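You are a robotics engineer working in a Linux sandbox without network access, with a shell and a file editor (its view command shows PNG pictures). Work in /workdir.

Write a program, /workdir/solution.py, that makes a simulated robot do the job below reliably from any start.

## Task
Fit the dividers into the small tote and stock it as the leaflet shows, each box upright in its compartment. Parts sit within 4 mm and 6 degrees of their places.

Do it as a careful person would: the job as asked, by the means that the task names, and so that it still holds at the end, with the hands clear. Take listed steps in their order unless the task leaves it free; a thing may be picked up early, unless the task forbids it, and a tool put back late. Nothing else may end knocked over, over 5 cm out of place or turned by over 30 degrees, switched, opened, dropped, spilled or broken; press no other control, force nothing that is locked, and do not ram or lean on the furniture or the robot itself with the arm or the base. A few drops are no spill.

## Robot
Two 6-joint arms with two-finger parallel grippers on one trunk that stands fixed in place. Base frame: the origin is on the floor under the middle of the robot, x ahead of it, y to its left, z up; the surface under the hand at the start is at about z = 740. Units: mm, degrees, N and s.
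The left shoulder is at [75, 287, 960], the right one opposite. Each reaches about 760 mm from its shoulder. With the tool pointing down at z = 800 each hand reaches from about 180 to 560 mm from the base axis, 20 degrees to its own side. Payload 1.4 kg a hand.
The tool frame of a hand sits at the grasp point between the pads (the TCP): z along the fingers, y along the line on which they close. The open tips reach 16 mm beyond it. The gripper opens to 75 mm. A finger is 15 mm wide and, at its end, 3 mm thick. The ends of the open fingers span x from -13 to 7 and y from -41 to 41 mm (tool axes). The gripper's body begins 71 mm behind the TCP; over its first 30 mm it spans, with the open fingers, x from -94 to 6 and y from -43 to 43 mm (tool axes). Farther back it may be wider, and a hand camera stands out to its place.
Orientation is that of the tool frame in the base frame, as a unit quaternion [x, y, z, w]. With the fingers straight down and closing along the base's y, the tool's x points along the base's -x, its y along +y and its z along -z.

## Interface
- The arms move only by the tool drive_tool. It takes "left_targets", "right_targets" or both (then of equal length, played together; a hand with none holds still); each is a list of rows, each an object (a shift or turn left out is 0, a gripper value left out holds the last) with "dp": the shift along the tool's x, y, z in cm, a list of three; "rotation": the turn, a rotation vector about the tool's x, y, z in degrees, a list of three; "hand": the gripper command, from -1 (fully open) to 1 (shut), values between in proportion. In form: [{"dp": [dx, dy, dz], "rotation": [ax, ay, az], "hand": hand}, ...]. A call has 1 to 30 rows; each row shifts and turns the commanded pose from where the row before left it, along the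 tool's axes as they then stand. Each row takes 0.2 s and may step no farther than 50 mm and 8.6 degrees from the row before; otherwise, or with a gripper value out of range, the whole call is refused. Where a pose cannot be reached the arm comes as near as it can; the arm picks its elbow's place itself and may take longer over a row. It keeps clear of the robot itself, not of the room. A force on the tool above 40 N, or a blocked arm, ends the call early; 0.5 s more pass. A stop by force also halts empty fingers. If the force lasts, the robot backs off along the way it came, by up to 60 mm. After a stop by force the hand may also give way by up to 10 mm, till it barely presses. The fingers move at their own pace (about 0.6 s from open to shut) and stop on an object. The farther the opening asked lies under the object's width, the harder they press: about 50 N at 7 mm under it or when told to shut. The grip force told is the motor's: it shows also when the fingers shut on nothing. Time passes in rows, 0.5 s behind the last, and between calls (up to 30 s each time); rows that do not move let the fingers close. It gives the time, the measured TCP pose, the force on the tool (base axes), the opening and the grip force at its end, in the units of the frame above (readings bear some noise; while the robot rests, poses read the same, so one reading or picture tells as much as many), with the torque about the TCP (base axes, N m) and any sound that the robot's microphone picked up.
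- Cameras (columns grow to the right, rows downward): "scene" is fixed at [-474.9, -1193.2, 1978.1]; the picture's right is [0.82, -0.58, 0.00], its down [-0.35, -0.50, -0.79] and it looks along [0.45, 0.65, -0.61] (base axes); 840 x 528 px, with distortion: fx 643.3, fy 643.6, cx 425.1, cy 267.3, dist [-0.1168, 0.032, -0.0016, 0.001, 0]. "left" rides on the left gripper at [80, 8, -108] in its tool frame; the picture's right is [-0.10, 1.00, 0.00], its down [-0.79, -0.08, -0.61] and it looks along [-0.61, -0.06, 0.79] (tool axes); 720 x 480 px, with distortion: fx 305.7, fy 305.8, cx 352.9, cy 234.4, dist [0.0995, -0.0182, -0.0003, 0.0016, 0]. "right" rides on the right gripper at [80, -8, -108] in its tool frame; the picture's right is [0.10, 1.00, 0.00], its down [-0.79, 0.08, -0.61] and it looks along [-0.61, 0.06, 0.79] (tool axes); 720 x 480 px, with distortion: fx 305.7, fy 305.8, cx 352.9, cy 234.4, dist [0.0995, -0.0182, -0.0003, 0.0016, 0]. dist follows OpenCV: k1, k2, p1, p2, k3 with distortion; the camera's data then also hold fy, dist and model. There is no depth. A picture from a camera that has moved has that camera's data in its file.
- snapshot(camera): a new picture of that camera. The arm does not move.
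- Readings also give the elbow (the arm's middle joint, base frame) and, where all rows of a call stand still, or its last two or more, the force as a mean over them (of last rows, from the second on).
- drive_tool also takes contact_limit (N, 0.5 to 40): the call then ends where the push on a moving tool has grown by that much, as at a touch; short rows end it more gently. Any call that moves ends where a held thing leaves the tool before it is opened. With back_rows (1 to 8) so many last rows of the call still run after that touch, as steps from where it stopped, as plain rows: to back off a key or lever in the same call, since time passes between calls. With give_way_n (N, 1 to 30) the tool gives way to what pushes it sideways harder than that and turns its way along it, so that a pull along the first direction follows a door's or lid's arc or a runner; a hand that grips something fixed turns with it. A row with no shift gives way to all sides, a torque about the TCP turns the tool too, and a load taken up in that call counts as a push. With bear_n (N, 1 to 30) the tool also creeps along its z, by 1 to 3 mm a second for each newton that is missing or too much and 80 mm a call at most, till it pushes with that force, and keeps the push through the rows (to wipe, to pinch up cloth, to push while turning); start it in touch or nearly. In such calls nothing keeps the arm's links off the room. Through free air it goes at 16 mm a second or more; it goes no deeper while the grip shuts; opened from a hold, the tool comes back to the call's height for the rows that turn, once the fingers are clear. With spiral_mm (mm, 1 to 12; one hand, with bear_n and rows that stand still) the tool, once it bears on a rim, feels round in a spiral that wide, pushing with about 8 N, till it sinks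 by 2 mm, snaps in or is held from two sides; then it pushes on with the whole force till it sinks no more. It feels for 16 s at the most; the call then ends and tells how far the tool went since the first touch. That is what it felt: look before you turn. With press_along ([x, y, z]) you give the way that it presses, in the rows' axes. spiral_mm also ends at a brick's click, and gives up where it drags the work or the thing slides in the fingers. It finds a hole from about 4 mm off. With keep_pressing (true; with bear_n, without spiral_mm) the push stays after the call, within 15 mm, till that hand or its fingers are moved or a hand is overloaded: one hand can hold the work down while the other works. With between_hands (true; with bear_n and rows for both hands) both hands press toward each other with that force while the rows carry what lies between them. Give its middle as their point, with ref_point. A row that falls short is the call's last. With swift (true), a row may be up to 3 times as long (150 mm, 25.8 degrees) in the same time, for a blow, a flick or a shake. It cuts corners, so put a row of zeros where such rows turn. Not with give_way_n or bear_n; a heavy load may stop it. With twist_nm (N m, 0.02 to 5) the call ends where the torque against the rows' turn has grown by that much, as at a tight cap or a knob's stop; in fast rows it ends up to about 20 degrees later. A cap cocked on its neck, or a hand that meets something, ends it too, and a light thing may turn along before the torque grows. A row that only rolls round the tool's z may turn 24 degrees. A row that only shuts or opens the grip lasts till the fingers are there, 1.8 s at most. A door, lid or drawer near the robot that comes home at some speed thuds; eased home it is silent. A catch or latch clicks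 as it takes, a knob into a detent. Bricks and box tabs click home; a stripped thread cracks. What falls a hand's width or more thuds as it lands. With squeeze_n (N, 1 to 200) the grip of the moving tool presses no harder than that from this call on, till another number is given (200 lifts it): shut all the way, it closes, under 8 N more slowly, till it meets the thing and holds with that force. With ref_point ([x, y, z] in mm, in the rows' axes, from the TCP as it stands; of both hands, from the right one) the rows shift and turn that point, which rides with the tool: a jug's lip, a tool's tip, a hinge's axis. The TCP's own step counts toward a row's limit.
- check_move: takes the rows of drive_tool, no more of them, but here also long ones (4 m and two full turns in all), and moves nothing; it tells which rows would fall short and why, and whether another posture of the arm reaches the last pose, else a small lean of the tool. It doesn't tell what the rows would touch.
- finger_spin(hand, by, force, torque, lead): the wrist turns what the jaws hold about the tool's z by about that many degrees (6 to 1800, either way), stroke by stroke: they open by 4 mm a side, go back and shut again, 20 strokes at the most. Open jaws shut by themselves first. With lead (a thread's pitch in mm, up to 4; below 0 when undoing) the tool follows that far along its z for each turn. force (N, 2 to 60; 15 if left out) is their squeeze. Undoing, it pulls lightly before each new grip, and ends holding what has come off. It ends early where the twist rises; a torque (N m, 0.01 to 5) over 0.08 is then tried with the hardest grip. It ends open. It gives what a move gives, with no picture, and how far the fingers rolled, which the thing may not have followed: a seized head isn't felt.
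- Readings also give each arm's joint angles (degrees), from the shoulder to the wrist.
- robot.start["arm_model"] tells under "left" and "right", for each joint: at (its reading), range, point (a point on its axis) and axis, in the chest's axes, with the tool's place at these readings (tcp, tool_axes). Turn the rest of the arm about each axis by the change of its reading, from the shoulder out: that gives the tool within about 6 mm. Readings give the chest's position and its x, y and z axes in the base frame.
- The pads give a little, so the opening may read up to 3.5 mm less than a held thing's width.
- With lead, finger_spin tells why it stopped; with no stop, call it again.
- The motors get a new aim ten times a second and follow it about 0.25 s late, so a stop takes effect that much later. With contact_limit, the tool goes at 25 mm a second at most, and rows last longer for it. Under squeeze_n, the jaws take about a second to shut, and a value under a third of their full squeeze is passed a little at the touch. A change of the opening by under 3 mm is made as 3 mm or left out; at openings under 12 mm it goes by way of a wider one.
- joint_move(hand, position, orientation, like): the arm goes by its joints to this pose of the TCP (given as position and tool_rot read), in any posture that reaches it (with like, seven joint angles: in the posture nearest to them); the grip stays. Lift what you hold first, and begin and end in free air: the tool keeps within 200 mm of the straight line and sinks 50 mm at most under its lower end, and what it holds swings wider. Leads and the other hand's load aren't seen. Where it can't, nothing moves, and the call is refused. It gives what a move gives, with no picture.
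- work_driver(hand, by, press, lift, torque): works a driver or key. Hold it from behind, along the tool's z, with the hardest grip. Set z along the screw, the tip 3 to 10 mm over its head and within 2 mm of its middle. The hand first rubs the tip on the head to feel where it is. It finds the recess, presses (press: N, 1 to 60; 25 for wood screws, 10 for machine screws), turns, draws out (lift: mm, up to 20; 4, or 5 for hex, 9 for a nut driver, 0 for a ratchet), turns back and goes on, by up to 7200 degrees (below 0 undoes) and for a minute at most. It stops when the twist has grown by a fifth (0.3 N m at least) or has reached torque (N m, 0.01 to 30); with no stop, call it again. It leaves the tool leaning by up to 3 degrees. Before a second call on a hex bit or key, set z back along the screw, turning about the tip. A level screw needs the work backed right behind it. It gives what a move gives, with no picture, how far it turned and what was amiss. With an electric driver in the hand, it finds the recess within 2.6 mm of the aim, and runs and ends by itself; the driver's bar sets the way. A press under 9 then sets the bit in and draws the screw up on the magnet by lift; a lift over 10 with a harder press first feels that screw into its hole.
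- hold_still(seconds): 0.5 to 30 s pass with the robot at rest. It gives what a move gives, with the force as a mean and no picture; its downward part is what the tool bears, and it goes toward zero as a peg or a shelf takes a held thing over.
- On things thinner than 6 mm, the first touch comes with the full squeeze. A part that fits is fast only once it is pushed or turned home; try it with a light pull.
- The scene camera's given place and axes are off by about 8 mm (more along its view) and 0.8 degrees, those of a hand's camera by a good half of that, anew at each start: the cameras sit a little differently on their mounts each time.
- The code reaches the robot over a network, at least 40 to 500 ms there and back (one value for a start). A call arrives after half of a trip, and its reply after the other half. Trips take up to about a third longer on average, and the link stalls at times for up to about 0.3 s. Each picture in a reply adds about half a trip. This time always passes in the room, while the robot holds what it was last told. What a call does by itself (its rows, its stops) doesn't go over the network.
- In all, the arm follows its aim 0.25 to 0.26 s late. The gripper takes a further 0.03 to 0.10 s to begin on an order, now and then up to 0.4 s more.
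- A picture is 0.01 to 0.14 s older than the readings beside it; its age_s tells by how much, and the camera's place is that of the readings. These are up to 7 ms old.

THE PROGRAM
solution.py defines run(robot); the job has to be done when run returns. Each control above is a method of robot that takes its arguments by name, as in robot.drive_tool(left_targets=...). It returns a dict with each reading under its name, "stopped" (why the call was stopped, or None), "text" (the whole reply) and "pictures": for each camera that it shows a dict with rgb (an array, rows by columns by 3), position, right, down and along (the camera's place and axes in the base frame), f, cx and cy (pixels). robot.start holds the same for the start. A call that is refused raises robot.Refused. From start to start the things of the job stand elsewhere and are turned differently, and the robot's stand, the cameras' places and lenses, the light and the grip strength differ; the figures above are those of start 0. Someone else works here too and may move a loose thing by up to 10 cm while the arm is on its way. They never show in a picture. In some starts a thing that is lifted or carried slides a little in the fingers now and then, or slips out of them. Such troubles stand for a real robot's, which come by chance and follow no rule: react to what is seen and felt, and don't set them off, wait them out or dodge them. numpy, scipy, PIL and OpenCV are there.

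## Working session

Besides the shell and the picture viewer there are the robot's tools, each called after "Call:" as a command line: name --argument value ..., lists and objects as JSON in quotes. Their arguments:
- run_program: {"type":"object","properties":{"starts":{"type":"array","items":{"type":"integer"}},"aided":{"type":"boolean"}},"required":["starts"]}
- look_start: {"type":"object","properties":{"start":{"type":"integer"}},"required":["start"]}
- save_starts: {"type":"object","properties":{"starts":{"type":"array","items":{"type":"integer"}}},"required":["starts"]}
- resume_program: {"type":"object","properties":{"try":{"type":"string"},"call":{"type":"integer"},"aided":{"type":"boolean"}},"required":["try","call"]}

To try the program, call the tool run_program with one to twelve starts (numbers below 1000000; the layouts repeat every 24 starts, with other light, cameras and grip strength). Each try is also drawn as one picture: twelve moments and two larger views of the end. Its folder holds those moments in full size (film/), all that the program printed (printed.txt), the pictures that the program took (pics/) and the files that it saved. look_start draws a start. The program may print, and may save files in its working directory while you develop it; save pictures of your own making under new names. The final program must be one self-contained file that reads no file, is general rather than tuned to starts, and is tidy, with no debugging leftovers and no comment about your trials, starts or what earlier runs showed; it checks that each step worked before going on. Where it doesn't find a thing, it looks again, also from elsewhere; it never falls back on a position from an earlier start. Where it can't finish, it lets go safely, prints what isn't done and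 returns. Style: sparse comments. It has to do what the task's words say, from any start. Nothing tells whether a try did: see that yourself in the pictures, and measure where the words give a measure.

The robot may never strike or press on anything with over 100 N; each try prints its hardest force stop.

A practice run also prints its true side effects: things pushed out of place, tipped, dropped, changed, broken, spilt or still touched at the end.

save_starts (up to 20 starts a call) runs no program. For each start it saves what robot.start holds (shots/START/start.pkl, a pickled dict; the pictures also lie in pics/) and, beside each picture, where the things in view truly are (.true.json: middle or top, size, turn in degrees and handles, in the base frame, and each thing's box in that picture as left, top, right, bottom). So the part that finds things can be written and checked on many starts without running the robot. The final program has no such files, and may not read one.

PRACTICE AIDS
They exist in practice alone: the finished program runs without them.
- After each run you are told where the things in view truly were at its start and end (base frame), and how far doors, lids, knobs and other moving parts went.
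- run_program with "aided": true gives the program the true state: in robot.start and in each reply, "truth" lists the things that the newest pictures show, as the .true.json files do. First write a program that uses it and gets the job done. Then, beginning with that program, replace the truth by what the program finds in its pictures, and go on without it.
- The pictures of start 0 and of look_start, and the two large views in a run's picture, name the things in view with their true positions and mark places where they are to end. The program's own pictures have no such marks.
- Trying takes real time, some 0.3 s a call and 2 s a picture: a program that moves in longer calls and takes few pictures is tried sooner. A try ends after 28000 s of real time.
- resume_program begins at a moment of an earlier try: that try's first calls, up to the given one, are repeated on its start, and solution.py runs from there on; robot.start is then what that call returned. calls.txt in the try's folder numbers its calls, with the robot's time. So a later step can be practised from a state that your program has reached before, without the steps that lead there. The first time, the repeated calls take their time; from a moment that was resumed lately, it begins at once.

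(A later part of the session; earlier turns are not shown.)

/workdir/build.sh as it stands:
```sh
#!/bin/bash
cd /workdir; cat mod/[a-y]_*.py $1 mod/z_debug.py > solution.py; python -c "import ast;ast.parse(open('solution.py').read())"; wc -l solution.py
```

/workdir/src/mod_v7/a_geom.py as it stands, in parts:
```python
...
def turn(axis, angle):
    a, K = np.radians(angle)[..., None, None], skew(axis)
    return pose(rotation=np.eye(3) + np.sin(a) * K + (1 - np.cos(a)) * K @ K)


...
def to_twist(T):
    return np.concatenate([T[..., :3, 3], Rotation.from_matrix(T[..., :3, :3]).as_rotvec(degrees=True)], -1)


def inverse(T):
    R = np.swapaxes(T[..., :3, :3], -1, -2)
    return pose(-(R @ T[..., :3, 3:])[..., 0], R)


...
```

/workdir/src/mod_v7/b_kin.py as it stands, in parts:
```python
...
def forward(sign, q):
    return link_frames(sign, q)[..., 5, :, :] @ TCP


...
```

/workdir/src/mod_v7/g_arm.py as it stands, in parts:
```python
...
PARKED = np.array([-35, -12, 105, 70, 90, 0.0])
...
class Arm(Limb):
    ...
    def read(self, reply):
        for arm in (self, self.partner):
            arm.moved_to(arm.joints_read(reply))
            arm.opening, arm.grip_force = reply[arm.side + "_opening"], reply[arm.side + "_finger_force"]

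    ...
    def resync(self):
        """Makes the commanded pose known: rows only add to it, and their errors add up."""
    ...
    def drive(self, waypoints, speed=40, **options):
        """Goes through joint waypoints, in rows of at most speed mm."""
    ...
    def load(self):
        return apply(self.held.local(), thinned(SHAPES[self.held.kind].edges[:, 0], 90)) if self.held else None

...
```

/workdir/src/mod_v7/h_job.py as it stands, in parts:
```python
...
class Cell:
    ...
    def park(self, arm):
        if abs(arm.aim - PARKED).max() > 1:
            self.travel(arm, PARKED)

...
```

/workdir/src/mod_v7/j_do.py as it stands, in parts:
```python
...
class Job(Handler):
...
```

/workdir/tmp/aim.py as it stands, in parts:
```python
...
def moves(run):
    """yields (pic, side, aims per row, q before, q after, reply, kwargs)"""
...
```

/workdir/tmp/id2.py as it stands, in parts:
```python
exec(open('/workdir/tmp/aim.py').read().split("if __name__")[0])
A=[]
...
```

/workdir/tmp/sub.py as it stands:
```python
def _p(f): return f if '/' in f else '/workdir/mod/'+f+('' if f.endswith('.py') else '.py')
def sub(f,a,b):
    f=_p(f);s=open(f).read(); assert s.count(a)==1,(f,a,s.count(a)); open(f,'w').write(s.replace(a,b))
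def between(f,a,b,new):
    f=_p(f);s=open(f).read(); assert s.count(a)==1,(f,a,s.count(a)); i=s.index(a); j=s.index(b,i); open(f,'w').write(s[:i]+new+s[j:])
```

```bash
cd /workdir && cat tmp/aim.py; python tmp/aim.py 019_start98 16 64 | cut -c1-200
```

```text
import sys,pickle
exec(open('/workdir/tmp/lib.py').read().split('def overlay')[0])
class L: pass
def qread(side,r):
    l=L();l.side=side;l.sign=1 if side=='right' else -1
    return Limb.joints_read(l,r)
def moves(run):
    """yields (pic, side, aims per row, q before, q after, reply, kwargs)"""
    d=pickle.load(open(f'/workdir/runs/{run}/log.pkl','rb'));n=2;C={};Q={s:qread(s,d['start']) for s in ('left','right')};out=[]
    for name,k,r in d['calls']:
        if name=='snapshot': n+=1;continue
        if name=='joint_move':
            s=k['hand'];C[s]=pose(k['position'],Rotation.from_quat(k['orientation']).as_matrix());rows=[C[s]]
        elif name=='drive_tool':
            s='left' if 'left_targets' in k else 'right';rows=[]
            if s not in C: Q[s]=qread(s,r);continue
            for row in k[s+'_targets']:
                C[s]=C[s]@from_twist([*np.array(row.get('dp',[0,0,0]))*10,*row.get('rotation',[0,0,0])]);rows.append(C[s])
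        else: continue
        q=qread(s,r);sg=1 if s=='right' else -1
        out.append(dict(pic=n,side=s,aims=solve_joints(sg,np.array(rows)),q0=Q[s],q=q,name=name,open=r[s+'_opening'],ff=r[s+'_finger_force'],F=r[s+'_contact_force'],stop=r['stopped'],time=r['time'],hand=any('hand' in x for x in k.get(s+'_targets',[])),q_other=qread('left' if s=='right' else 'right',r)))
        Q[s]=q
        if r['stopped']: C.pop(s)
    return out
if __name__=='__main__':
    a,b=int(sys.argv[2]),int(sys.argv[3])
    for m in moves(sys.argv[1]):
        if a<=m['pic']<=b:
            sg=1 if m['side']=='right' else -1
            print(m['pic'],m['side'][0],m['name'][:5],'H' if m['hand'] else ' ',f"{len(m['aims']):2d}",'aim-q',(m['aims'][-1]-m['q']).round(2),'dq',(m['q']-m['q0']).round(2),'tcp',forward(sg,m['q'])[:3,3].round(1),np.round(m['F']))
16 r drive   24 aim-q [ 0.05  0.46  0.64 -1.08  0.49 -0.82] dq [104.27  35.76   4.33 -41.81  64.88 -87.4 ] tcp [349.8  -2.5 977.3] [-1.  1. -0.]
17 l drive   23 aim-q [ 0.06 -0.07  0.65 -0.52 -0.35  0.07] dq [ 0.13  0.61  1.52 -2.08  0.41  0.41] tcp [562.8  97.7 884.5] [-5.  1. -2.]
17 l drive   21 aim-q [-0.12 -0.45 -0.35  0.24 -0.27 -0.01] dq [ 0.22  0.34  1.59 -1.13 -0.25  0.09] tcp [560.4  95.5 874.8] [ 9. -2.  0.]
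17 l drive   21 aim-q [-0.04 -0.26 -0.36 -0.07 -0.34  0.06] dq [-0.14 -0.43 -0.59  0.74  0.06 -0.1 ] tcp [560.7  96.9 881.1] [-3.  0. -1.]
19 l drive   21 aim-q [-0.07 -0.11  0.41 -0.3  -0.43 -0.02] dq [-0.11 -0.09 -0.9   0.19 -0.05  0.09] tcp [563.5  97.3 886.2] [ 1.  0. -0.]
19 l drive   21 aim-q [-0.01 -0.37 -0.63  0.34 -0.25 -0.21] dq [-0.06  0.31  1.49 -0.82 -0.23  0.16] tcp [561.4  97.7 877.1] [ 2. -0. -1.]
21 l drive   21 aim-q [-0.02 -0.79  0.41 -0.18 -0.4  -0.11] dq [ 0.04  0.36 -1.78  0.95  0.18 -0.28] tcp [563.1  97.5 881.7] [ 8. -2.  0.]
23 l drive   21 aim-q [-0.03 -0.13  0.87 -0.66 -0.33 -0.11] dq [ 0.05 -0.68 -0.82  0.87 -0.12 -0.07] tcp [563.1  96.7 891.6] [-9.  1. -2.]
23 l drive   21 aim-q [-0.05 -0.63  0.46 -0.2  -0.3  -0.21] dq [ 0.02  0.72  0.9  -0.92 -0.03  0.11] tcp [562.6  96.5 881.3] [-0. -1. -1.]
25 l drive   21 aim-q [ 0.02 -0.54 -0.53  0.35 -0.32 -0.08] dq [-0.17 -0.18  1.09 -0.52  0.03 -0.15] tcp [561.7  98.3 877.9] [-4. -1. -2.]
25 l drive   21 aim-q [-0.04  0.19 -0.12  0.07 -0.27 -0.21] dq [ 0.08 -0.76 -1.28  0.8  -0.05  0.16] tcp [563.8  97.1 890.6] [-1.  0. -2.]
27 l drive    1 aim-q [ 0.06  0.19  1.1  -0.3  -0.42 -0.05] dq [ 0.07  1.   -4.31  2.64 -0.03  0.07] tcp [565.9  96.  901.2] [-9.  2. -1.]
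28 l drive    1 aim-q [-0.03 -0.59  2.01 -1.31 -0.27 -0.18] dq [-0.11  0.53 -0.43  0.34  0.   -0.06] tcp [565.8  97.  898.3] [-8.  2. -1.]
28 l joint    1 aim-q [ 0.03 -1.24  1.45 -1.06 -0.25 -0.17] dq [-0.06  0.65  0.56 -0.25 -0.01 -0.02] tcp [564.4  97.8 889.9] [ 4. -1. -0.]
29 r drive    2 aim-q [ 0.23 -0.8   1.07 -1.47 -0.02 -0.81] dq [  3.08  -4.92  16.7  -14.49   0.34   0.68] tcp [319.7 -32.6 945.9] [-1.  4. -2.]
30 l drive   22 aim-q [ 0.07 -0.23  0.04 -0.08 -0.34 -0.06] dq [ 0.02 -1.23  4.08 -2.89  0.29  0.02] tcp [563.8  98.4 882.1] [-3.  1. -1.]
30 l drive   21 aim-q [-0.01 -0.11 -0.64  0.13 -0.22 -0.14] dq [ 0.12 -0.2   0.75 -0.27 -0.2   0.09] tcp [562.1  97.1 880.8] [-9.  1. -1.]
30 l drive   21 aim-q [ 0.03 -0.31 -1.39  0.72 -0.22 -0.14] dq [-0.05  0.2   0.34 -0.53  0.01 -0.03] tcp [562.8  97.5 877.6] [-1.  1. -1.]
32 l drive   21 aim-q [-0.02 -0.34  0.41 -0.44 -0.25 -0.17] dq [ 0.12 -0.14 -1.93  1.62 -0.    0.03] tcp [563.   96.3 887.4] [-9.  0. -2.]
32 l drive   21 aim-q [-0.07 -1.05  1.64 -1.3  -0.37 -0.17] dq [ 0.03  0.65 -0.08  0.06  0.12 -0.02] tcp [562.2  96.5 881.8] [ 1. -0. -1.]
34 l drive   23 aim-q [-0.07 -0.82  1.43 -0.73 -0.28 -0.25] dq [ 0.03 -1.04  4.12 -4.26 -0.12  0.09] tcp [565.3  95.4 873.3] [ 4. -1.  0.]
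34 l drive   21 aim-q [-0.08 -0.78 -0.46  0.31 -0.35 -0.18] dq [ 0.01 -0.04  1.9  -1.04  0.08 -0.08] tcp [562.4  96.  864.8] [ 4. -0. -0.]
34 l drive   21 aim-q [ 0.02 -0.45  0.65 -0.39 -0.26 -0.06] dq [-0.1  -0.34 -1.11  0.7  -0.08 -0.11] tcp [564.5  96.4 873. ] [ 6. -1. -1.]
36 l drive   21 aim-q [-0.03 -0.56  0.01 -0.08 -0.3  -0.13] dq [-0.03 -0.03  0.98 -0.42 -0.09  0.01] tcp [562.7  96.8 868.9] [ 6. -1. -0.]
38 l drive   22 aim-q [-0.1  -0.02 -0.58  0.27 -0.32 -0.19] dq [-0.29 -0.69  0.83 -0.33 -0.03 -0.26] tcp [562.9  99.4 871.3] [-6.  0. -2.]
40 l drive   21 aim-q [-0.05 -0.32 -0.62  0.42 -0.33 -0.18] dq [-0.03  0.22  0.39 -0.33  0.09  0.09] tcp [562.6 100.  867.4] [ 3. -0. -0.]
40 l drive   21 aim-q [-0.13 -0.4  -1.11  1.02 -0.33 -0.27] dq [ 0.09  0.09  0.49 -0.6   0.    0.09] tcp [562.6  99.2 864.5] [ 8. -1. -1.]
42 l drive    3 aim-q [ 0.01  0.81 -0.95  0.22 -0.43  0.  ] dq [ 0.07  0.25 -7.55  6.82  0.04 -0.04] tcp [562.7  98.6 895.6] [-1. -1.  0.]
43 l drive    1 aim-q [ 0.01  0.02  0.96 -0.25 -0.47  0.08] dq [ 0.03  1.26 -2.75  1.36 -0.03 -0.  ] tcp [564.6  97.9 896.9] [-6.  2. -1.]
43 l joint    1 aim-q [ 0.04 -0.24  1.24 -0.84 -0.47  0.12] dq [-0.03  0.26 -0.28  0.6  -0.   -0.05] tcp [563.1  98.4 895.7] [-6.  2. -2.]
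44 r drive    2 aim-q [-0.42  0.68 -0.62 -2.06  0.56 -1.61] dq [-1.48  9.31 -3.98 -7.72  8.05 -6.47] tcp [335.6 -19.5 937.1] [-1. -4.  1.]
45 l drive   23 aim-q [-0.03  0.19 -1.37  0.64 -0.25 -0.07] dq [ 0.18 -1.44  6.58 -5.02 -0.    0.3 ] tcp [561.8  97.  879.2] [-8.  1. -2.]
45 l drive   21 aim-q [-0.09  0.13 -0.46  0.09 -0.3  -0.17] dq [ 0.05  0.43 -2.18  1.52  0.    0.1 ] tcp [562.8  96.3 885.2] [-9.  2. -1.]
45 l drive   21 aim-q [-0.02  0.54 -0.89  0.29 -0.38 -0.06] dq [-0.1  -0.35  0.59 -0.39  0.05 -0.16] tcp [563.   97.3 885.6] [-6. -0. -1.]
47 l drive   21 aim-q [ 0.07  0.18 -0.01 -0.4  -0.42  0.11] dq [-0.16  0.71 -0.97  0.73 -0.05 -0.22] tcp [562.9  98.6 883.7] [ 3. -0. -0.]
47 l drive   21 aim-q [-0.05 -0.27 -0.25  0.04 -0.41  0.09] dq [ 0.17  0.39  0.78 -0.93 -0.06  0.13] tcp [562.6  97.  876.9] [-8.  1. -1.]
49 l drive   21 aim-q [ 0.05 -0.82  0.51 -0.27 -0.36 -0.04] dq [-0.09  0.45 -0.6   0.37 -0.08  0.21] tcp [563.1  97.6 875.7] [ 8. -1.  1.]
49 l drive   21 aim-q [ 0.04 -0.73  1.42 -0.69 -0.41 -0.1 ] dq [ 0.03 -0.62 -0.37  0.35  0.05  0.03] tcp [563.8  97.3 882.8] [ 8. -2. -0.]
51 l drive   21 aim-q [ 0.07  0.12 -1.12  0.59 -0.39 -0.06] dq [-0.05 -0.88  2.08 -0.82 -0.19 -0.31] tcp [561.   97.8 881.4] [-2.  0. -0.]
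51 l drive   21 aim-q [-0.01 -0.63 -0.16  0.24 -0.39 -0.09] dq [ 0.09  1.26 -2.22  1.26 -0.    0.02] tcp [561.7  96.8 880.2] [ 4. -2.  0.]
53 l drive   21 aim-q [ 0.04 -0.28 -1.29  0.35 -0.34 -0.03] dq [-0.09 -0.78  1.55 -0.44 -0.02 -0.03] tcp [559.7  98.  880.1] [-6.  1. -2.]
53 l drive   21 aim-q [-0.01 -0.25 -1.03  0.71 -0.42 -0.03] dq [ 0.05  0.03 -1.03 -0.34  0.11  0.02] tcp [564.1  97.  884.6] [ 2. -0.  0.]
55 l drive   23 aim-q [-0.06 -0.63 -0.2   0.03 -0.43 -0.1 ] dq [ 0.02 -0.05  2.67 -2.1  -0.01  0.13] tcp [562.8  97.  873.1] [ 7. -1.  0.]
57 l drive   21 aim-q [-0.18 -0.06  0.14 -0.55 -0.41 -0.08] dq [ 0.2  -0.63 -0.18  0.53  0.02 -0.02] tcp [561.7  95.4 879.4] [-1.  1. -2.]
57 l drive   21 aim-q [-0.18 -1.01  0.32 -0.04 -0.4  -0.24] dq [-0.    0.96 -0.18 -0.51 -0.01  0.17] tcp [562.9  95.2 871.9] [10. -2. -0.]
59 l drive   22 aim-q [ 0.05 -0.4  -1.39  0.68 -0.3  -0.09] dq [-0.48 -0.66  1.75 -0.62 -0.1  -0.4 ] tcp [561.5  99.7 869.9] [-4.  1. -1.]
59 l drive   21 aim-q [ 0.05 -0.84  0.38 -0.34 -0.31  0.07] dq [ 0.    0.45 -1.77  1.02  0.02 -0.16] tcp [563.1  99.4 873.9] [-4.  1. -2.]
61 l drive   21 aim-q [-0.   -0.62  2.1  -1.17 -0.49  0.15] dq [-0.02 -0.25 -1.44  0.66  0.13 -0.13] tcp [565.9  99.4 882.5] [1. 0. 0.]
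63 l drive    1 aim-q [ 0.13 -0.03  0.83 -0.12 -0.51  0.11] dq [-0.03  1.16 -6.14  4.04 -0.05  0.03] tcp [568.9  99.  899.9] [-7.  2. -2.]
64 r drive   26 aim-q [-0.69 -0.53 -0.65  0.43 -0.51  0.09] dq [-105.74  -40.17  -16.07   63.58  -73.17   93.28] tcp [ 258.3 -437.3 1017.7] [ 0.  1. -1.]
64 l drive    8 aim-q [ 0.51 -0.99  1.03 -1.21  0.29 -0.08] dq [ 14.02 -52.79  61.55 -26.82  14.35  -2.75] tcp [ 422.8   58.8 1009.1] [ 4. -0.  2.]
64 l joint    1 aim-q [ 0.2  -0.99  1.02 -1.02  0.13 -0.14] dq [ 0.31 -0.01  0.01 -0.18  0.16  0.05] tcp [ 422.4   56.9 1009.2] [ 4. -2.  2.]
```

```bash
cd /workdir && cat > tmp/sc.py <<'E'
import sys
runs=sys.argv[1:];sys.argv=['x'];__name__='m'
exec(open('/workdir/tmp/aim.py').read())
R=[]
for run in runs:
    M=moves(run)
    for a,b in zip(M,M[1:]):
        if a['side']==b['side'] and len(b['aims'])==21 and len(a['aims'])>=21 and not b['hand'] and abs(a['q']-b['q']).max()<4:
            sg=1 if b['side']=='right' else -1
            e=[(forward(sg,m['aims'][-1])-forward(sg,m['q']))[:3,3] for m in (a,b)]
            R.append([b['q'][2],b['open'],b['ff'],*(e[1]-e[0])/2**.5,*(b['aims'][-1]-b['q']-a['aims'][-1]+a['q'])/2**.5,b['time']-a['time'],runs.index(run),*(b['aims'][-1]-b['q']),a['pic']==b['pic']])
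R=np.array(R,float)
for lo,hi in((0,35),(35,42),(42,50),(50,60),(60,75),(75,95),(95,180)):
    for name,m in (('empty',R[:,2]<2),('div',(R[:,2]>2)&(R[:,1]<5)),('box',(R[:,2]>2)&(R[:,1]>5))):
        k=m&(R[:,0]>=lo)&(R[:,0]<hi)
        if k.sum()>2: print(lo,hi,name,k.sum(),'xyz',np.sqrt((R[k,3:6]**2).mean(0)),'q',np.sqrt((R[k,6:12]**2).mean(0)),'mean',R[k,14:20].mean(0),'dt',np.median(R[k&(R[:,20]>0),12]).round(1))
E
python tmp/sc.py 019_start115 019_start108 019_start98 019_start104 2>/dev/null
```

```text
0 35 div 57 xyz [1.2  0.7  3.64] q [0.05 0.32 0.81 0.48 0.1  0.08] mean [-0.01 -0.24 -0.46 -0.03 -0.4  -0.1 ] dt 4.9
35 42 empty 3 xyz [0.54 0.61 2.  ] q [0.09 0.18 0.31 0.23 0.15 0.06] mean [ 0.07 -0.16 -0.37  0.06  0.04 -0.06] dt 4.9
35 42 div 59 xyz [0.99 0.63 3.65] q [0.06 0.29 0.68 0.4  0.07 0.08] mean [ 0.   -0.28 -0.45  0.12 -0.14 -0.06] dt 4.9
35 42 box 4 xyz [1.44 0.64 4.36] q [0.12 0.32 0.39 0.28 0.02 0.07] mean [-0.01 -0.3  -0.02 -0.13  0.2   0.15] dt 4.8
42 50 div 89 xyz [0.73 0.59 2.31] q [0.06 0.23 0.36 0.29 0.07 0.09] mean [-0.   -0.18 -0.52  0.06 -0.17 -0.04] dt 4.9
42 50 box 14 xyz [0.68 0.6  2.12] q [0.07 0.22 0.36 0.26 0.06 0.1 ] mean [-0.03 -0.37 -0.5  -0.   -0.12  0.03] dt 4.9
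50 60 empty 7 xyz [0.78 1.08 1.65] q [0.06 0.09 0.34 0.21 0.11 0.07] mean [ 0.02 -0.13 -0.02 -0.1   0.04  0.06] dt 5.0
50 60 div 37 xyz [0.57 0.54 1.85] q [0.06 0.15 0.31 0.24 0.07 0.07] mean [-0.01 -0.1  -0.41 -0.02  0.01  0.01] dt 4.9
50 60 box 75 xyz [0.65 0.82 1.7 ] q [0.06 0.15 0.3  0.25 0.14 0.08] mean [-0.   -0.22 -0.3  -0.21  0.34  0.03] dt 4.9
60 75 empty 11 xyz [1.03 0.49 0.75] q [0.07 0.17 0.27 0.18 0.08 0.14] mean [ 0.09 -0.2  -0.18  0.07  0.11  0.  ] dt 4.9
60 75 div 26 xyz [0.47 0.67 1.24] q [0.07 0.17 0.26 0.18 0.08 0.08] mean [ 0.02 -0.12 -0.43  0.07 -0.06 -0.  ] dt 4.9
60 75 box 149 xyz [0.8  0.57 1.35] q [0.05 0.12 0.2  0.18 0.09 0.08] mean [ 0.   -0.36 -0.34 -0.16  0.08  0.06] dt 4.9
75 95 empty 4 xyz [0.69 0.34 0.85] q [0.05 0.1  0.19 0.13 0.04 0.13] mean [-0.   -0.13 -0.07 -0.02 -0.01  0.14] dt 4.9
75 95 div 6 xyz [0.35 0.37 0.54] q [0.07 0.07 0.1  0.15 0.06 0.07] mean [-0.02 -0.16 -0.33  0.03  0.05 -0.09] dt 4.9
75 95 box 52 xyz [0.7  0.5  1.03] q [0.06 0.1  0.16 0.16 0.07 0.1 ] mean [-0.02 -0.46 -0.4  -0.43  0.15  0.02] dt 4.9
95 180 empty 4 xyz [0.4  0.76 0.62] q [0.14 0.09 0.1  0.12 0.15 0.07] mean [ 0.02  0.02 -0.18 -0.09 -0.1   0.13] dt 4.8
95 180 box 96 xyz [0.59 0.53 1.05] q [0.06 0.1  0.11 0.17 0.1  0.09] mean [-0.03 -0.61 -0.43 -1.57  0.23 -0.01] dt 4.9
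```

```bash
cd /workdir && ls -t tmp | head -30; diff <(cat src/mod_v6/[a-y]_*.py) runs/018_start2/solution.py | grep '^>' | head -70 | cut -c1-200
```

```text
sc.py
o1.txt
ob_016_start4.txt
o2.txt
ob_016_start9.txt
ob_016_start2.txt
ob_016_start19.txt
ob2.py
obs.py
a.png
far2.py
far.py
t5.py
o2
o1
sv.py
e3.py
c.png
b.png
ov.py
A
B
e2.py
rim2.py
rim_015_start3.pkl
rim_016_start4.pkl
sub.py
rim.py
e1.py
id2.py
> FRICTION = np.array([0.3, 0.7, 0.45, 0.3, 0.32, 0.36])
>         """A box in the fingers: narrower, and without the bottom edges, which a printed stripe mimics."""
>         shape = copy.copy(self)
>         shape.edges = self.edges[self.edges[:, 0, 2] > 0.5 - self.half[2]]
> def box_shape(tint, height):
>     return Shape(size, tint, block_edges(size), skin, marks=stripe)
>     rim = outline(shift(z=34.4), 210, 310) + outline(shift(z=34.4), 194, 294)
>     return Shape((210, 310, 70), "grey", rim, skin, walls)
> SHAPES = {colour: box_shape("rose" if colour in ("pink", "red") else colour, height)
>           for colour, height in BOXES.items()}
> FALLEN = {**SHAPES, "long": lying_shape("yellow", 292, (-74.25, 0, 74.25), 1),
>           "short": lying_shape("white", 192, (-32.8, 32.8), -1)}
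>         return self.kind in DIVIDERS and isinstance(self.parent, Thing)
>             return [self.leeway(7, 10, 0.3), self.leeway(10, 25, 2)]
>             return [(0.7, 0.5, 1.5, 0.6, 0.4, 0.15)]
>         return [self.leeway(5, 4), self.leeway(13, 8)]
>         before = self.state.copy()
>         for _ in range(3):
>             shares = self.track(arm, view, self.things)
>             if len(shares) < 3 or np.mean([share > 0.6 for share in shares.values()]) >= 0.4:
>                 break
>             self.state.restore(before)
>         else:
>             if self.uncertainty(arm) > 4:
>                 return {}
>         for thing in sorted(shares, key=lambda thing: thing.kind != "tote"):
>             shares[thing] = self.review(arm, view, thing)
>             elif share < 0.35 and thing in self.things and self.absent(arm, view, thing):
>         if thing.held or thing.seated or thing.kind in ("tote", "leaflet"):
>         return shown.sum() >= 14 and tinted[shown].mean() < 0.25 and self.agreement(arm, view, thing)[2] >= 30
>     def agreement(self, arm, view, thing):
>         """The share of a thing's edge points that agree with the picture: in all, and for the worst direction."""
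>         edges = self.in_sight(arm, view, [thing]).get(thing)
>         if edges is None:
>         agree = abs(view.edge_offsets(self.relative(arm, thing)[0], edges, 2)[0]) < 0.9
>         axis = abs(edges[:, 1]).argmax(1)
>         return agree.mean(), min([agree[axis == k].mean() for k in range(3) if sum(axis == k) >= 8], default=1), len(edges)
>         """Fits a thing afresh if it seems to have shifted, and returns its agreement."""
>         share, worst, count = self.agreement(arm, view, thing)
>         if count < 30 or (share > 0.65 and worst > 0.35):
>             return share
>         before, anchor = self.state.copy(), thing.anchor
>         for sigma in thing.freedom():
>             self.track(arm, view, [thing, *(child for child in self.things if child.parent is thing)], 0.7)
>             new_share, new_worst, new_count = self.agreement(arm, view, thing)
>             better = new_share > 0.72 and new_worst > 0.55 and new_share + new_worst > share + worst + 0.3 and new_count > 0.7 * count
>             self.notes.append(("review", thing.kind, round(share, 2), round(worst, 2), count, round(new_share, 2), round(new_worst, 2), self.state.x[thing.slot].round(1), better))
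>             if better:
>                 return new_share
>         return share
>             clear = view.lens.locate(seen, view.covered)[1] & (norm(seen) < 800)
>             best = climb(lambda v, tolerance: (view.edge_score(T @ from_twist(v @ root.T), edges, tolerance)
>                                                - 0.1 * (v ** 2).sum(1)),
>                          RNG.normal(size=(2 * count, 6)) * 1.3, np.full(6, 0.5), min(3 * blur(lead), 16), count)
>         shape, camera = thing.shape, arm.camera.pose()
>         shown, tinted = self.tinted(arm, view, thing, shape.skin)
>         if thing.fallen:
>             self.notes.append(("try", thing.kind, to_twist(thing.pose()).round(), *np.round([share, worst, count, tinted[shown].mean()], 2)))
>         if share < 0.7 or worst < 0.5 or count < 40 or 2 * tinted[shown].sum() <= shown.sum():
>         self.leads.append((thing.kind, thing.pose()))
>         offsets, slopes = view.edge_offsets(self.relative(arm, thing)[0], self.in_sight(arm, view, [thing])[thing], 2)
>         top = apply(thing.pose(), shape.skin[:, 0] if thing.fallen else shape.top)
>         clear &= ~hidden(camera[:3, 3], top, self.solids(but=[thing]))
>         self.notes.append(("new", thing.kind, thing.pose()[:3, 3].round(), *np.round([share, worst, count, clear.mean(), sigma], 2), clear.mean() >= least and sigma < 1.5))
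>         return clear.mean() >= least and sigma < (3 if thing.fallen else 1.5)
> DITHER = np.outer([1.6, -1.6, 1.3, -1.1, 0.9, -0.7, 0.4, 0], FRICTION * [1, 1, -1, 1, 1, 1])
> def turns_of(kind):
>     return turn(Z, np.arange(0, 360, 90 if kind in BOXES else 180))
> 
> 
```

```bash
cd /workdir && cat tmp/id2.py; cat tmp/e3.py; ls -t tmp/*.py | head -40 | tr '\n' ' '
```

```text
exec(open('/workdir/tmp/aim.py').read().split("if __name__")[0])
A=[]
for run in ('018_start2',):
    M=moves(run);idx=[i for i,m in enumerate(M) if m['name']=='joint_move']
    idx=[i for i in idx if i+60<len(M) and all(m['name']=='drive_tool' for m in M[i+1:i+61])]
    for i in idx:
        sg=1 if M[i]['side']=='right' else -1
        def err(m):
            a,b=forward(sg,m['aims'][-1]),forward(sg,m['q']);t=to_twist(inverse(a)@b)
            sw=turn(Z,-sg*m['q'][0])[:3,:3]
            return np.r_[sw@(b-a)[:3,3],sw@a[:3,:3]@t[3:]]
        D=M[i+1:i+61][1::2];A.append(np.array([err(m) for m in D]).reshape(5,6,6))
A=np.array(A);print(A.shape)
for k in range(6): print('dither',k,'within sd',np.sqrt(A[:,:,k].var(1,ddof=1).mean(0)).round(2),'mean',A[:,:,k].mean((0,1)).round(2),'between',A[:,:,k].mean(1).std(0).round(2))
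exec(open('/workdir/tmp/sub.py').read())
between('f_world','            count = int(np.clip(150 * blur(lead)','            found, gain =','''            tops = [(view.tints[thing.shape.tint], apply(inverse(lead.pose()) @ thing.pose(), thing.shape.top[::3]))
                    for thing in group if thing.kind in BOXES and not thing.fallen and not thing.held and blur(lead) > 5]

            def score(v, tolerance):
                poses = T @ from_twist(v @ root.T)
                total = view.edge_score(poses, edges, tolerance) - 0.1 * (v ** 2).sum(1)
                for tint, points in tops:
                    at, clear = view.lens.locate(apply(poses, points), view.covered)
                    total += (clear * (tint[at] - 0.6)).mean(1) * 0.5 * len(edges) / len(group)
                return total

            count = int(np.clip(150 * blur(lead), 400, 3000))
            best = climb(score, RNG.normal(size=(2 * count, 6)) * 1.3, np.full(6, 0.5), min(3 * blur(lead), 16), count)
''')
sub('f_world','''        self.leads, self.stands, self.surveyed = [], {}, False
''','''        self.leads, self.stands, self.surveyed = [], {}, False
        self.album, self.ignorance = [], state.copy()
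''')
sub('f_world','''        view = self.develop(arm, picture)
        if arm.finger_fits''','''        view = self.develop(arm, picture)
        self.album += [(arm, view, [limb.q for limb in self.arms])] * (not self.surveyed)
        return self.interpret(arm, view)

    def interpret(self, arm, view):
        if arm.finger_fits''')
sub('f_world','''    def locate(self, arm, view):''','''    def leaf_through(self, order):
        """Goes through the first pictures once more, and rates how well they are explained."""
        rating = 0
        for arm in self.arms:
            arm.finger_fits = 0
        for arm, view, joints in (self.album[k] for k in order):
            for limb, q in zip(self.arms, joints):
                limb.moved_to(q)
            for thing in self.interpret(arm, view):
                share, _, count = self.agreement(arm, view, thing)
                rating += (share - 0.65) * min(count, 100)
        return rating

    def calibrate(self):
        """One early mismatch can mislead the filter for good, so it starts over a few times and keeps the best."""
        joints, results = [arm.q for arm in self.arms], []
        for attempt in range(4):
            if attempt:
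                for thing in list(self.things):
                    self.forget(thing)
                self.state.restore(self.ignorance)
                self.leaf_through(RNG.permutation(len(self.album)))
            self.state.P[:] = self.ignorance[1] * 0.3 ** 2
            for arm in self.arms:
                arm.fingers.loosen(0.2)
            for thing in self.things:
                thing.loosen(thing.leeway(4, 2, 0.07))
            rating = self.leaf_through(RNG.permutation(len(self.album)))
            for arm, q in zip(self.arms, joints):
                arm.moved_to(q)
            results.append((rating, self.state.copy(), list(self.state.unused), list(self.things)))
            self.ratings = [round(result[0]) for result in results]
            self.each = getattr(self, "each", []) + [[(t.kind, t.pose()) for t in self.things]]
        _, state, self.state.unused, self.things = max(results, key=lambda result: result[0])
        self.state.restore(state)

    def locate(self, arm, view):''')
tmp/sc.py tmp/ob2.py tmp/obs.py tmp/far2.py tmp/far.py tmp/t5.py tmp/sv.py tmp/e3.py tmp/ov.py tmp/e2.py tmp/rim2.py tmp/sub.py tmp/rim.py tmp/e1.py tmp/id2.py tmp/x_ident.py tmp/id1.py tmp/aim.py tmp/c2.py tmp/q.py tmp/e4.py tmp/t12.py tmp/t11.py tmp/moved.py tmp/pic.py tmp/t10.py tmp/t9.py tmp/t8.py tmp/tr.py tmp/calls.py tmp/fin.py tmp/t6.py tmp/t7.py tmp/h1.py tmp/hd.py tmp/replay.py tmp/p4.py tmp/p3.py tmp/p2.py tmp/p1.py 
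```

```bash
cd /workdir && cat tmp/x_ident.py; python tmp/id2.py; grep -n -B2 -A32 "def ident\|^def run" runs/018_start2/solution.py | sed -n 1,70p
```

```text
def _alt(a, rep, signs=(1, 1, -1, 1, 1, 1)):
    a = np.array(a) * (-1) ** np.arange(len(a))
    return np.outer(np.repeat([*a, 0], rep), np.array([0.27, 0.85, 0.62, 0.5, 0.38, 0.35]) * signs)


_V = [_alt([1.6, 1.6, 1.3, 1.1, 0.9, 0.7, 0.4], 2), _alt(np.linspace(1.5, 0.6, 10), 2), _alt(np.linspace(2.4, 0.7, 20), 1),
      _alt([1.4, 1.25, 1.1, 0.9, 0.7], 2), _alt(np.linspace(1.5, 0.6, 10), 2, (1, 1, 1, -1, -1, 1)), _alt(np.linspace(2.0, 0.7, 13), 1)]


def _do(self):
    rng = np.random.default_rng(1)
    for arm in self.arms:
        self.park(self.other(arm))
        s = -arm.sign
        for k, (x, y, pitch) in enumerate([(380, 200, 0), (590, 150, 30), (480, 0, 50)]):
            q0 = arm.joints_for(pose((x, s * y, 930)) @ pointing(-s * 20, pitch))
            if not joint_margin(q0) > 3:
                continue
            arm.drive([q0]); arm.resync()
            for rep in range(5):
                for D in _V:
                    arm.drive([q0 + rng.normal(size=6) * 1.0])
                    arm.drive(q0 + D)
        arm.drive([PARKED])


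Job.do = _do
(6, 5, 6, 6)
dither 0 within sd [0.61 0.5  1.35 0.1  0.16 0.09] mean [-0.4  -0.09 -0.24 -0.04  0.15  0.01] between [0.74 0.37 0.44 0.09 0.11 0.05]
dither 1 within sd [0.58 0.6  1.   0.09 0.13 0.09] mean [-0.34 -0.04 -0.83 -0.    0.18  0.02] between [0.64 0.42 0.4  0.15 0.07 0.07]
dither 2 within sd [0.73 0.6  0.75 0.07 0.15 0.09] mean [-0.5   0.03 -0.85 -0.01  0.22  0.06] between [0.51 0.57 0.15 0.12 0.02 0.12]
dither 3 within sd [0.83 0.65 1.4  0.09 0.17 0.1 ] mean [-0.13 -0.17 -0.78 -0.05  0.23 -0.02] between [0.65 0.62 0.9  0.1  0.12 0.05]
dither 4 within sd [0.96 0.65 1.59 0.08 0.23 0.07] mean [-0.49  0.09 -1.92 -0.01  0.34  0.04] between [0.72 0.61 0.87 0.12 0.11 0.05]
dither 5 within sd [0.74 0.68 1.94 0.08 0.22 0.16] mean [-0.2   0.15 -0.74  0.    0.22  0.04] between [0.77 0.58 0.31 0.12 0.04 0.09]
2027-
2028-
2029:def run(robot):
2030-    Job(robot).do()
2031-
2032-
2033-
2034-
2035-def _alt(a, rep, signs=(1, 1, -1, 1, 1, 1)):
2036-    a = np.array(a) * (-1) ** np.arange(len(a))
2037-    return np.outer(np.repeat([*a, 0], rep), np.array([0.27, 0.85, 0.62, 0.5, 0.38, 0.35]) * signs)
2038-
2039-
2040-_V = [_alt([1.6, 1.6, 1.3, 1.1, 0.9, 0.7, 0.4], 2), _alt(np.linspace(1.5, 0.6, 10), 2), _alt(np.linspace(2.4, 0.7, 20), 1),
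2041-      _alt([1.4, 1.25, 1.1, 0.9, 0.7], 2), _alt(np.linspace(1.5, 0.6, 10), 2, (1, 1, 1, -1, -1, 1)), _alt(np.linspace(2.0, 0.7, 13), 1)]
2042-
2043-
2044-def _do(self):
2045-    rng = np.random.default_rng(1)
2046-    for arm in self.arms:
2047-        self.park(self.other(arm))
2048-        s = -arm.sign
2049-        for k, (x, y, pitch) in enumerate([(380, 200, 0), (590, 150, 30), (480, 0, 50)]):
2050-            q0 = arm.joints_for(pose((x, s * y, 930)) @ pointing(-s * 20, pitch))
2051-            if not joint_margin(q0) > 3:
2052-                continue
2053-            arm.drive([q0]); arm.resync()
2054-            for rep in range(5):
2055-                for D in _V:
2056-                    arm.drive([q0 + rng.normal(size=6) * 1.0])
2057-                    arm.drive(q0 + D)
2058-        arm.drive([PARKED])
2059-
2060-
2061-Job.do = _do
--
2143-
2144-
2145:def run(robot):
2146-    cv2.setNumThreads(1)
2147-    try:
2148-        _run(_Recorder(robot))
2149-        _report()
2150-    except Exception:
2151-        note(_tb.format_exc())
2152-        print(_tb.format_exc()[-500:])
2153-    finally:
2154-        print('pictures', _D['n'], 'calls', len(_D['calls']), 'sim', _D['sim'], 'real', round(_time.time() - _D['t0']))
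2155-        _pickle.dump(dict(start=robot.start, calls=_D['calls']), open('log.pkl', 'wb'))
```

```bash
cd /workdir && cat >> tmp/id2.py <<'E'
for a,i in zip(A,idx): print(M[i]['q'].round(),'z sd',a[:,:,2].std(0,ddof=1).round(1),'x sd',a[:,:,0].std(0,ddof=1).round(1))
E
python tmp/id2.py | tail -6
cat > tmp/x_ident.py <<'E'


def _alt(a, rep, signs=(1, 1, -1, 1, 1, 1), rest=1):
    a = np.array(a) * (-1) ** np.arange(len(a))
    return np.outer([*np.repeat(a, rep), *[0] * rest], np.array([0.27, 0.85, 0.62, 0.5, 0.38, 0.35]) * signs)


_V = [_alt(np.linspace(2.4, 0.7, 20), 1), _alt(np.linspace(1.5, 0.6, 10), 2, rest=2), _alt(np.linspace(1.5, 0.6, 14), 2, rest=2),
      _alt(np.linspace(2.4, 0.7, 20), 1, (1, 1, 1, 1, 1, 1)), _alt(np.linspace(2.4, 0.7, 20), 1, (1, 1, -2, 1, 1, 1)),
      _alt(np.linspace(2.4, 0.3, 29), 1), _alt(np.linspace(1.3, 0.6, 9), 3, rest=3), _alt(np.linspace(1.5, 0.6, 14), 2, (1, 1, 1, 1, 1, 1), rest=2)]


def _do(self):
    rng = np.random.default_rng(1)
    for arm in self.arms:
        self.park(arm.partner)
        for q3 in (32, 42, 55):
            q0 = np.array([20, 68 - q3 / 2.5, q3, 0, 80, 10.0]); q0[3] = 160 - q0[1] - q0[2]
            arm.drive([q0]); arm.resync()
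            for rep in range(6):
                for D in _V:
                    arm.drive([q0 + rng.normal(size=6) * 1.0])
                    arm.drive(q0 + D)
        arm.drive([PARKED])


Job.do = _do
E
python - <<'E'
exec(open('/workdir/tmp/lib.py').read())
for q3 in (32,42,55):
    q0 = np.array([20, 68 - q3 / 2.5, q3, 0, 80, 10.0]); q0[3] = 160 - q0[1] - q0[2]
    print(q0,forward(1,q0)[:3,3])
E
python tmp/aim.py 019_start98 17 17 | head -1;  python - <<'E'
import pickle
d=pickle.load(open('/workdir/runs/019_start98/log.pkl','rb'));n=2
for name,k,r in d['calls']:
    if name=='snapshot': n+=1
    elif n==19: print(r['left_joint angles'],r['left_position'])
E
```

```text
[17. 24. 87. 70. 90. -3.] z sd [0.4 0.6 0.5 0.6 0.9 0.6] x sd [0.5 0.8 0.8 0.7 0.7 0.2]
[15. 48. 50. 52. 88. -4.] z sd [1.9 1.6 1.5 1.1 3.1 2.5] x sd [1.  0.5 1.1 0.6 1.5 0.8]
[ 39.  25.  98.  10. 104.  12.] z sd [0.7 0.9 0.5 1.  0.9 0.9] x sd [0.6 0.6 0.8 0.8 0.9 0.7]
[18. 24. 87. 69. 90. -2.] z sd [0.8 0.9 0.4 0.9 0.7 0.9] x sd [0.6 0.6 0.3 0.8 0.9 0.7]
[15. 48. 49. 52. 88. -4.] z sd [2.3 1.  0.6 2.6 1.4 3.6] x sd [0.4 0.5 0.4 1.3 1.  0.8]
[ 39.  25.  98.  10. 104.  12.] z sd [0.6 0.5 0.3 1.2 1.2 1.3] x sd [0.3 0.4 0.6 0.6 0.5 0.9]
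[20.  55.2 32.  72.8 80.  10. ] [534.98 -88.38 945.56]
[20.  51.2 42.  66.8 80.  10. ] [530.42 -90.04 934.65]
[20. 46. 55. 59. 80. 10.] [519.28 -94.1  918.53]
17 l drive   23 aim-q [ 0.06 -0.07  0.65 -0.52 -0.35  0.07] dq [ 0.13  0.61  1.52 -2.08  0.41  0.41] tcp [562.8  97.7 884.5] [-5.  1. -2.]
[10.6, 65.0, 0.0, 33.6, 76.7, 66.6, 96.2] [563.5, 97.3, 886.2]
[10.6, 65.3, 0.0, 35.1, 75.9, 66.3, 96.3] [561.4, 97.7, 877.1]
```

```bash
cd /workdir && sed -i 's|68 - q3 / 2.5|75 - q3 / 2.2|' tmp/x_ident.py && python - <<'E'
exec(open('/workdir/tmp/lib.py').read())
for q3 in (32,42,55):
    q0 = np.array([20, 75 - q3 / 2.2, q3, 0, 80, 10.0]); q0[3] = 160 - q0[1] - q0[2]
    print(q0,forward(1,q0)[:3,3])
E
./build.sh tmp/x_ident.py
```

```text
[20.   60.45 32.   67.55 80.   10.  ] [552.32 -82.07 902.63]
[20.   55.91 42.   62.09 80.   10.  ] [545.31 -84.62 896.68]
[20. 50. 55. 55. 80. 10.] [531.09 -89.8  887.23]
2321 solution.py
```

Call:
run_program --starts '[2,8]' --aided true

```text
start 2: the program ran to its end; ended at 1982 s after 598 calls; force stops 0; side effects: none; picture: runs/020_start2/film.png
truly, at the start (base frame, mm): small tote middle [528.0, 96.0, 775.0], turned -95.0 degrees; long divider middle [298.0, 194.0, 776.0], turned -108.0 degrees; long divider middle [340.0, 180.0, 776.0], turned -108.0 degrees; short divider middle [488.0, 389.0, 776.0], turned -77.0 degrees; short divider middle [531.0, 399.0, 776.0], turned -77.0 degrees; short divider middle [573.0, 409.0, 776.0], turned -77.0 degrees; candle bulb box middle [471.0, -211.0, 788.0], turned -179.0 degrees; candle bulb box middle [378.0, 392.0, 788.0], turned 147.0 degrees; gauze box middle [696.0, -220.0, 787.0], turned 68.0 degrees; loose tea box middle [285.0, -128.0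, 786.0], turned 155.0 degrees; hand cream box middle [590.0, -158.0, 784.0], turned -11.0 degrees; ear plug box middle [302.0, -242.0, 783.0], turned 121.0 degrees; loose tea box middle [394.0, 529.0, 786.0], turned -85.0 degrees; hand cream box middle [581.0, -363.0, 784.0], turned 54.0 degrees; ear plug box middle [308.0, -344.0, 783.0], turned 135.0 degrees; small battery box middle [391.0, -296.0, 782.0], turned 7.0 degrees
truly, at the end (base frame, mm): small tote middle [528.0, 96.0, 775.0], turned -95.0 degrees; long divider middle [298.0, 194.0, 776.0], turned -108.0 degrees; long divider middle [340.0, 180.0, 776.0], turned -108.0 degrees; short divider middle [488.0, 389.0, 776.0], turned -77.0 degrees; short divider middle [531.0, 399.0, 776.0], turned -77.0 degrees; short divider middle [573.0, 409.0, 776.0], turned -77.0 degrees; candle bulb box middle [471.0, -211.0, 788.0], turned -179.0 degrees; candle bulb box middle [378.0, 392.0, 788.0], turned 147.0 degrees; gauze box middle [696.0, -220.0, 787.0], turned 68.0 degrees; loose tea box middle [285.0, -128.0, 786.0], turned 155.0 degrees; hand cream box middle [590.0, -158.0, 784.0], turned -11.0 degrees; ear plug box middle [302.0, -242.0, 783.0], turned 121.0 degrees; loose tea box middle [394.0, 529.0, 786.0], turned -85.0 degrees; hand cream box middle [581.0, -363.0, 784.0], turned 54.0 degrees; ear plug box middle [308.0, -344.0, 783.0], turned 135.0 degrees; small battery box middle [391.0, -296.0, 782.0], turned 7.0 degrees
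pictures 0 calls 598 sim 1981.6 real 454

start 8: the program ran to its end; ended at 2136 s after 598 calls; force stops 0; side effects: none; picture: runs/020_start8/film.png
truly, at the start (base frame, mm): small tote middle [575.0, 45.0, 775.0], turned -78.0 degrees; long divider middle [340.0, 16.0, 776.0], turned -96.0 degrees; long divider middle [384.0, 11.0, 776.0], turned -96.0 degrees; short divider middle [474.0, 342.0, 776.0], turned -93.0 degrees; short divider middle [518.0, 340.0, 776.0], turned -93.0 degrees; short divider middle [562.0, 338.0, 776.0], turned -93.0 degrees; candle bulb box middle [316.0, -274.0, 788.0], turned -165.0 degrees; candle bulb box middle [652.0, 377.0, 788.0], turned 176.0 degrees; gauze box middle [480.0, -265.0, 787.0], turned -157.0 degrees; loose tea box middle [340.0, -384.0, 786.0], turned -92.0 degrees; hand cream box middle [671.0, -185.0, 784.0], turned 143.0 degrees; ear plug box middle [570.0, -274.0, 783.0], turned 140.0 degrees; loose tea box middle [362.0, 255.0, 786.0], turned -74.0 degrees; hand cream box middle [686.0, -364.0, 784.0], turned -140.0 degrees; ear plug box middle [397.0, -189.0, 783.0], turned -108.0 degrees; small battery box middle [792.0, -348.0, 782.0], turned 179.0 degrees
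truly, at the end (base frame, mm): small tote middle [575.0, 45.0, 775.0], turned -78.0 degrees; long divider middle [340.0, 16.0, 776.0], turned -96.0 degrees; long divider middle [384.0, 11.0, 776.0], turned -96.0 degrees; short divider middle [474.0, 342.0, 776.0], turned -93.0 degrees; short divider middle [518.0, 340.0, 776.0], turned -93.0 degrees; short divider middle [562.0, 338.0, 776.0], turned -93.0 degrees; candle bulb box middle [316.0, -274.0, 788.0], turned -165.0 degrees; candle bulb box middle [652.0, 377.0, 788.0], turned 176.0 degrees; gauze box middle [480.0, -265.0, 787.0], turned -157.0 degrees; loose tea box middle [340.0, -384.0, 786.0], turned -92.0 degrees; hand cream box middle [671.0, -185.0, 784.0], turned 143.0 degrees; ear plug box middle [570.0, -274.0, 783.0], turned 140.0 degrees; loose tea box middle [362.0, 255.0, 786.0], turned -74.0 degrees; hand cream box middle [686.0, -364.0, 784.0], turned -140.0 degrees; ear plug box middle [397.0, -189.0, 783.0], turned -108.0 degrees; small battery box middle [792.0, -348.0, 782.0], turned 179.0 degrees
pictures 0 calls 598 sim 2136.3 real 485
```

```bash
cd /workdir && cat > tmp/id3.py <<'E'
import sys
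exec(open('/workdir/tmp/aim.py').read().split("if __name__")[0])
NV,NR=int(sys.argv[1]),int(sys.argv[2]);N=2*NV*NR
A=[];Q=[];DQ=[]
for run in sys.argv[3:]:
    M=moves(run);idx=[i for i,m in enumerate(M) if m['name']=='joint_move']
    idx=[i for i in idx if i+N<len(M) and all(m['name']=='drive_tool' for m in M[i+1:i+N+1])]
    for i in idx:
        sg=1 if M[i]['side']=='right' else -1
        def err(m):
            a,b=forward(sg,m['aims'][-1]),forward(sg,m['q']);t=to_twist(inverse(a)@b)
            sw=turn(Z,-sg*m['q'][0])[:3,:3]
            return np.r_[sw@(b-a)[:3,3],sw@a[:3,:3]@t[3:]]
        D=M[i+1:i+N+1][1::2];A.append(np.array([err(m) for m in D]).reshape(NR,NV,6));Q.append(M[i]['q'][2]);DQ.append(np.array([m['aims'][-1]-m['q'] for m in D]).reshape(NR,NV,6))
A=np.array(A);Q=np.array(Q);DQ=np.array(DQ);print(A.shape,Q.round())
for lo,hi in((0,37),(37,48),(48,65),(65,180)):
    a=A[(Q>lo)&(Q<hi)];d=DQ[(Q>lo)&(Q<hi)]
    if len(a):
      print(lo,hi)
      for k in range(NV): print('  dither',k,'sd',np.sqrt(a[:,:,k].var(1,ddof=1).mean(0)).round(2),'mean',a[:,:,k].mean((0,1)).round(1)[:3],'between',a[:,:,k].mean(1).std(0).round(1)[:3],'q',np.sqrt(d[:,:,k].var(1,ddof=1).mean(0)).round(2)[1:4])
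E
python tmp/id3.py 8 6 020_start2 020_start8
```

```text
(12, 6, 8, 6) [33. 43. 56. 32. 43. 56. 33. 44. 56. 32. 42. 55.]
0 37
  dither 0 sd [1.57 1.69 4.56 0.15 0.58 0.17] mean [-1.6  0.3 -1.7] between [0.4 1.3 1.3] q [0.75 1.41 0.71]
  dither 1 sd [1.51 2.21 4.92 0.17 0.66 0.33] mean [-1.6 -0.  -2.4] between [0.3 1.1 1. ] q [0.98 1.78 0.99]
  dither 2 sd [1.06 1.68 4.19 0.15 0.45 0.19] mean [-1.8  0.3 -3. ] between [0.3 1.8 1.2] q [0.7  1.38 0.8 ]
  dither 3 sd [1.55 1.26 4.19 0.2  0.54 0.23] mean [-1.2  0.1 -2.1] between [0.4 1.7 1.1] q [0.89 1.67 0.95]
  dither 4 sd [1.5  1.5  4.58 0.31 0.55 0.26] mean [-1.6 -0.1 -1.9] between [0.2 1.6 0.8] q [0.68 1.42 0.73]
  dither 5 sd [1.5  2.31 4.48 0.15 0.53 0.24] mean [-1.8  0.7 -2.2] between [0.2 2.3 0.7] q [0.62 1.29 0.7 ]
  dither 6 sd [1.73 1.1  3.67 0.19 0.34 0.28] mean [-2.4 -0.2 -2.1] between [0.6 1.3 0.5] q [0.74 1.67 0.85]
  dither 7 sd [1.48 1.72 3.97 0.26 0.51 0.15] mean [-2.2  0.2 -2.9] between [0.3 1.6 0.4] q [0.74 1.4  0.71]
37 48
  dither 0 sd [1.09 0.77 2.21 0.11 0.25 0.1 ] mean [-2.4  0.2 -2.6] between [0.1 1.1 0.4] q [0.57 1.16 0.74]
  dither 1 sd [1.34 0.85 1.75 0.13 0.2  0.07] mean [-2.1  0.1 -2. ] between [0.2 0.9 0.6] q [0.57 1.29 0.74]
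  dither 2 sd [1.21 0.76 1.66 0.1  0.23 0.07] mean [-2.4 -0.1 -3.1] between [0.3 1.  1.1] q [0.57 1.26 0.79]
  dither 3 sd [1.02 0.91 2.77 0.11 0.23 0.09] mean [-2.4  0.  -3.5] between [0.4 1.  1. ] q [0.54 1.27 0.84]
  dither 4 sd [1.24 0.74 1.91 0.1  0.22 0.08] mean [-2.5 -0.1 -2.8] between [0.1 1.  0.2] q [0.57 1.25 0.73]
  dither 5 sd [1.06 0.66 2.25 0.09 0.28 0.12] mean [-2.5 -0.1 -3.4] between [0.1 1.2 0.6] q [0.62 1.19 0.72]
  dither 6 sd [1.48 0.87 1.59 0.13 0.16 0.08] mean [-2.5  0.  -1.9] between [0.1 1.  0.8] q [0.66 1.37 0.75]
  dither 7 sd [1.63 1.   2.19 0.13 0.29 0.1 ] mean [-2.1  0.2 -2.5] between [0.5 1.  0.3] q [0.72 1.49 0.87]
48 65
  dither 0 sd [0.95 0.96 2.48 0.13 0.3  0.21] mean [-0.4 -0.4 -2.5] between [0.3 0.1 1.1] q [0.26 0.29 0.26]
  dither 1 sd [0.77 1.2  2.54 0.17 0.14 0.19] mean [-0.4  0.3 -3.4] between [0.2 0.3 0.9] q [0.32 0.46 0.38]
  dither 2 sd [0.95 0.64 2.21 0.15 0.32 0.2 ] mean [-0.9 -0.2 -3.4] between [0.2 0.3 0.8] q [0.17 0.36 0.29]
  dither 3 sd [1.09 0.94 4.07 0.09 0.52 0.25] mean [-1.  -0.4 -3.9] between [0.3 0.2 0.9] q [0.42 0.42 0.32]
  dither 4 sd [1.52 0.74 3.76 0.13 0.64 0.15] mean [-0.1 -0.  -1.9] between [0.6 0.3 1.3] q [0.43 0.39 0.39]
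  dither 5 sd [1.84 1.39 5.28 0.1  0.79 0.28] mean [-0.2 -0.  -2.4] between [0.3 1.  1.3] q [0.52 0.34 0.32]
  dither 6 sd [1.17 1.96 4.55 0.2  0.61 0.3 ] mean [-0.4 -0.3 -3.1] between [0.8 0.7 0.9] q [0.52 0.42 0.4 ]
  dither 7 sd [1.18 1.87 2.56 0.1  0.38 0.27] mean [ 0.5 -0.1 -1.5] between [0.5 0.6 0.8] q [0.32 0.43 0.29]
```

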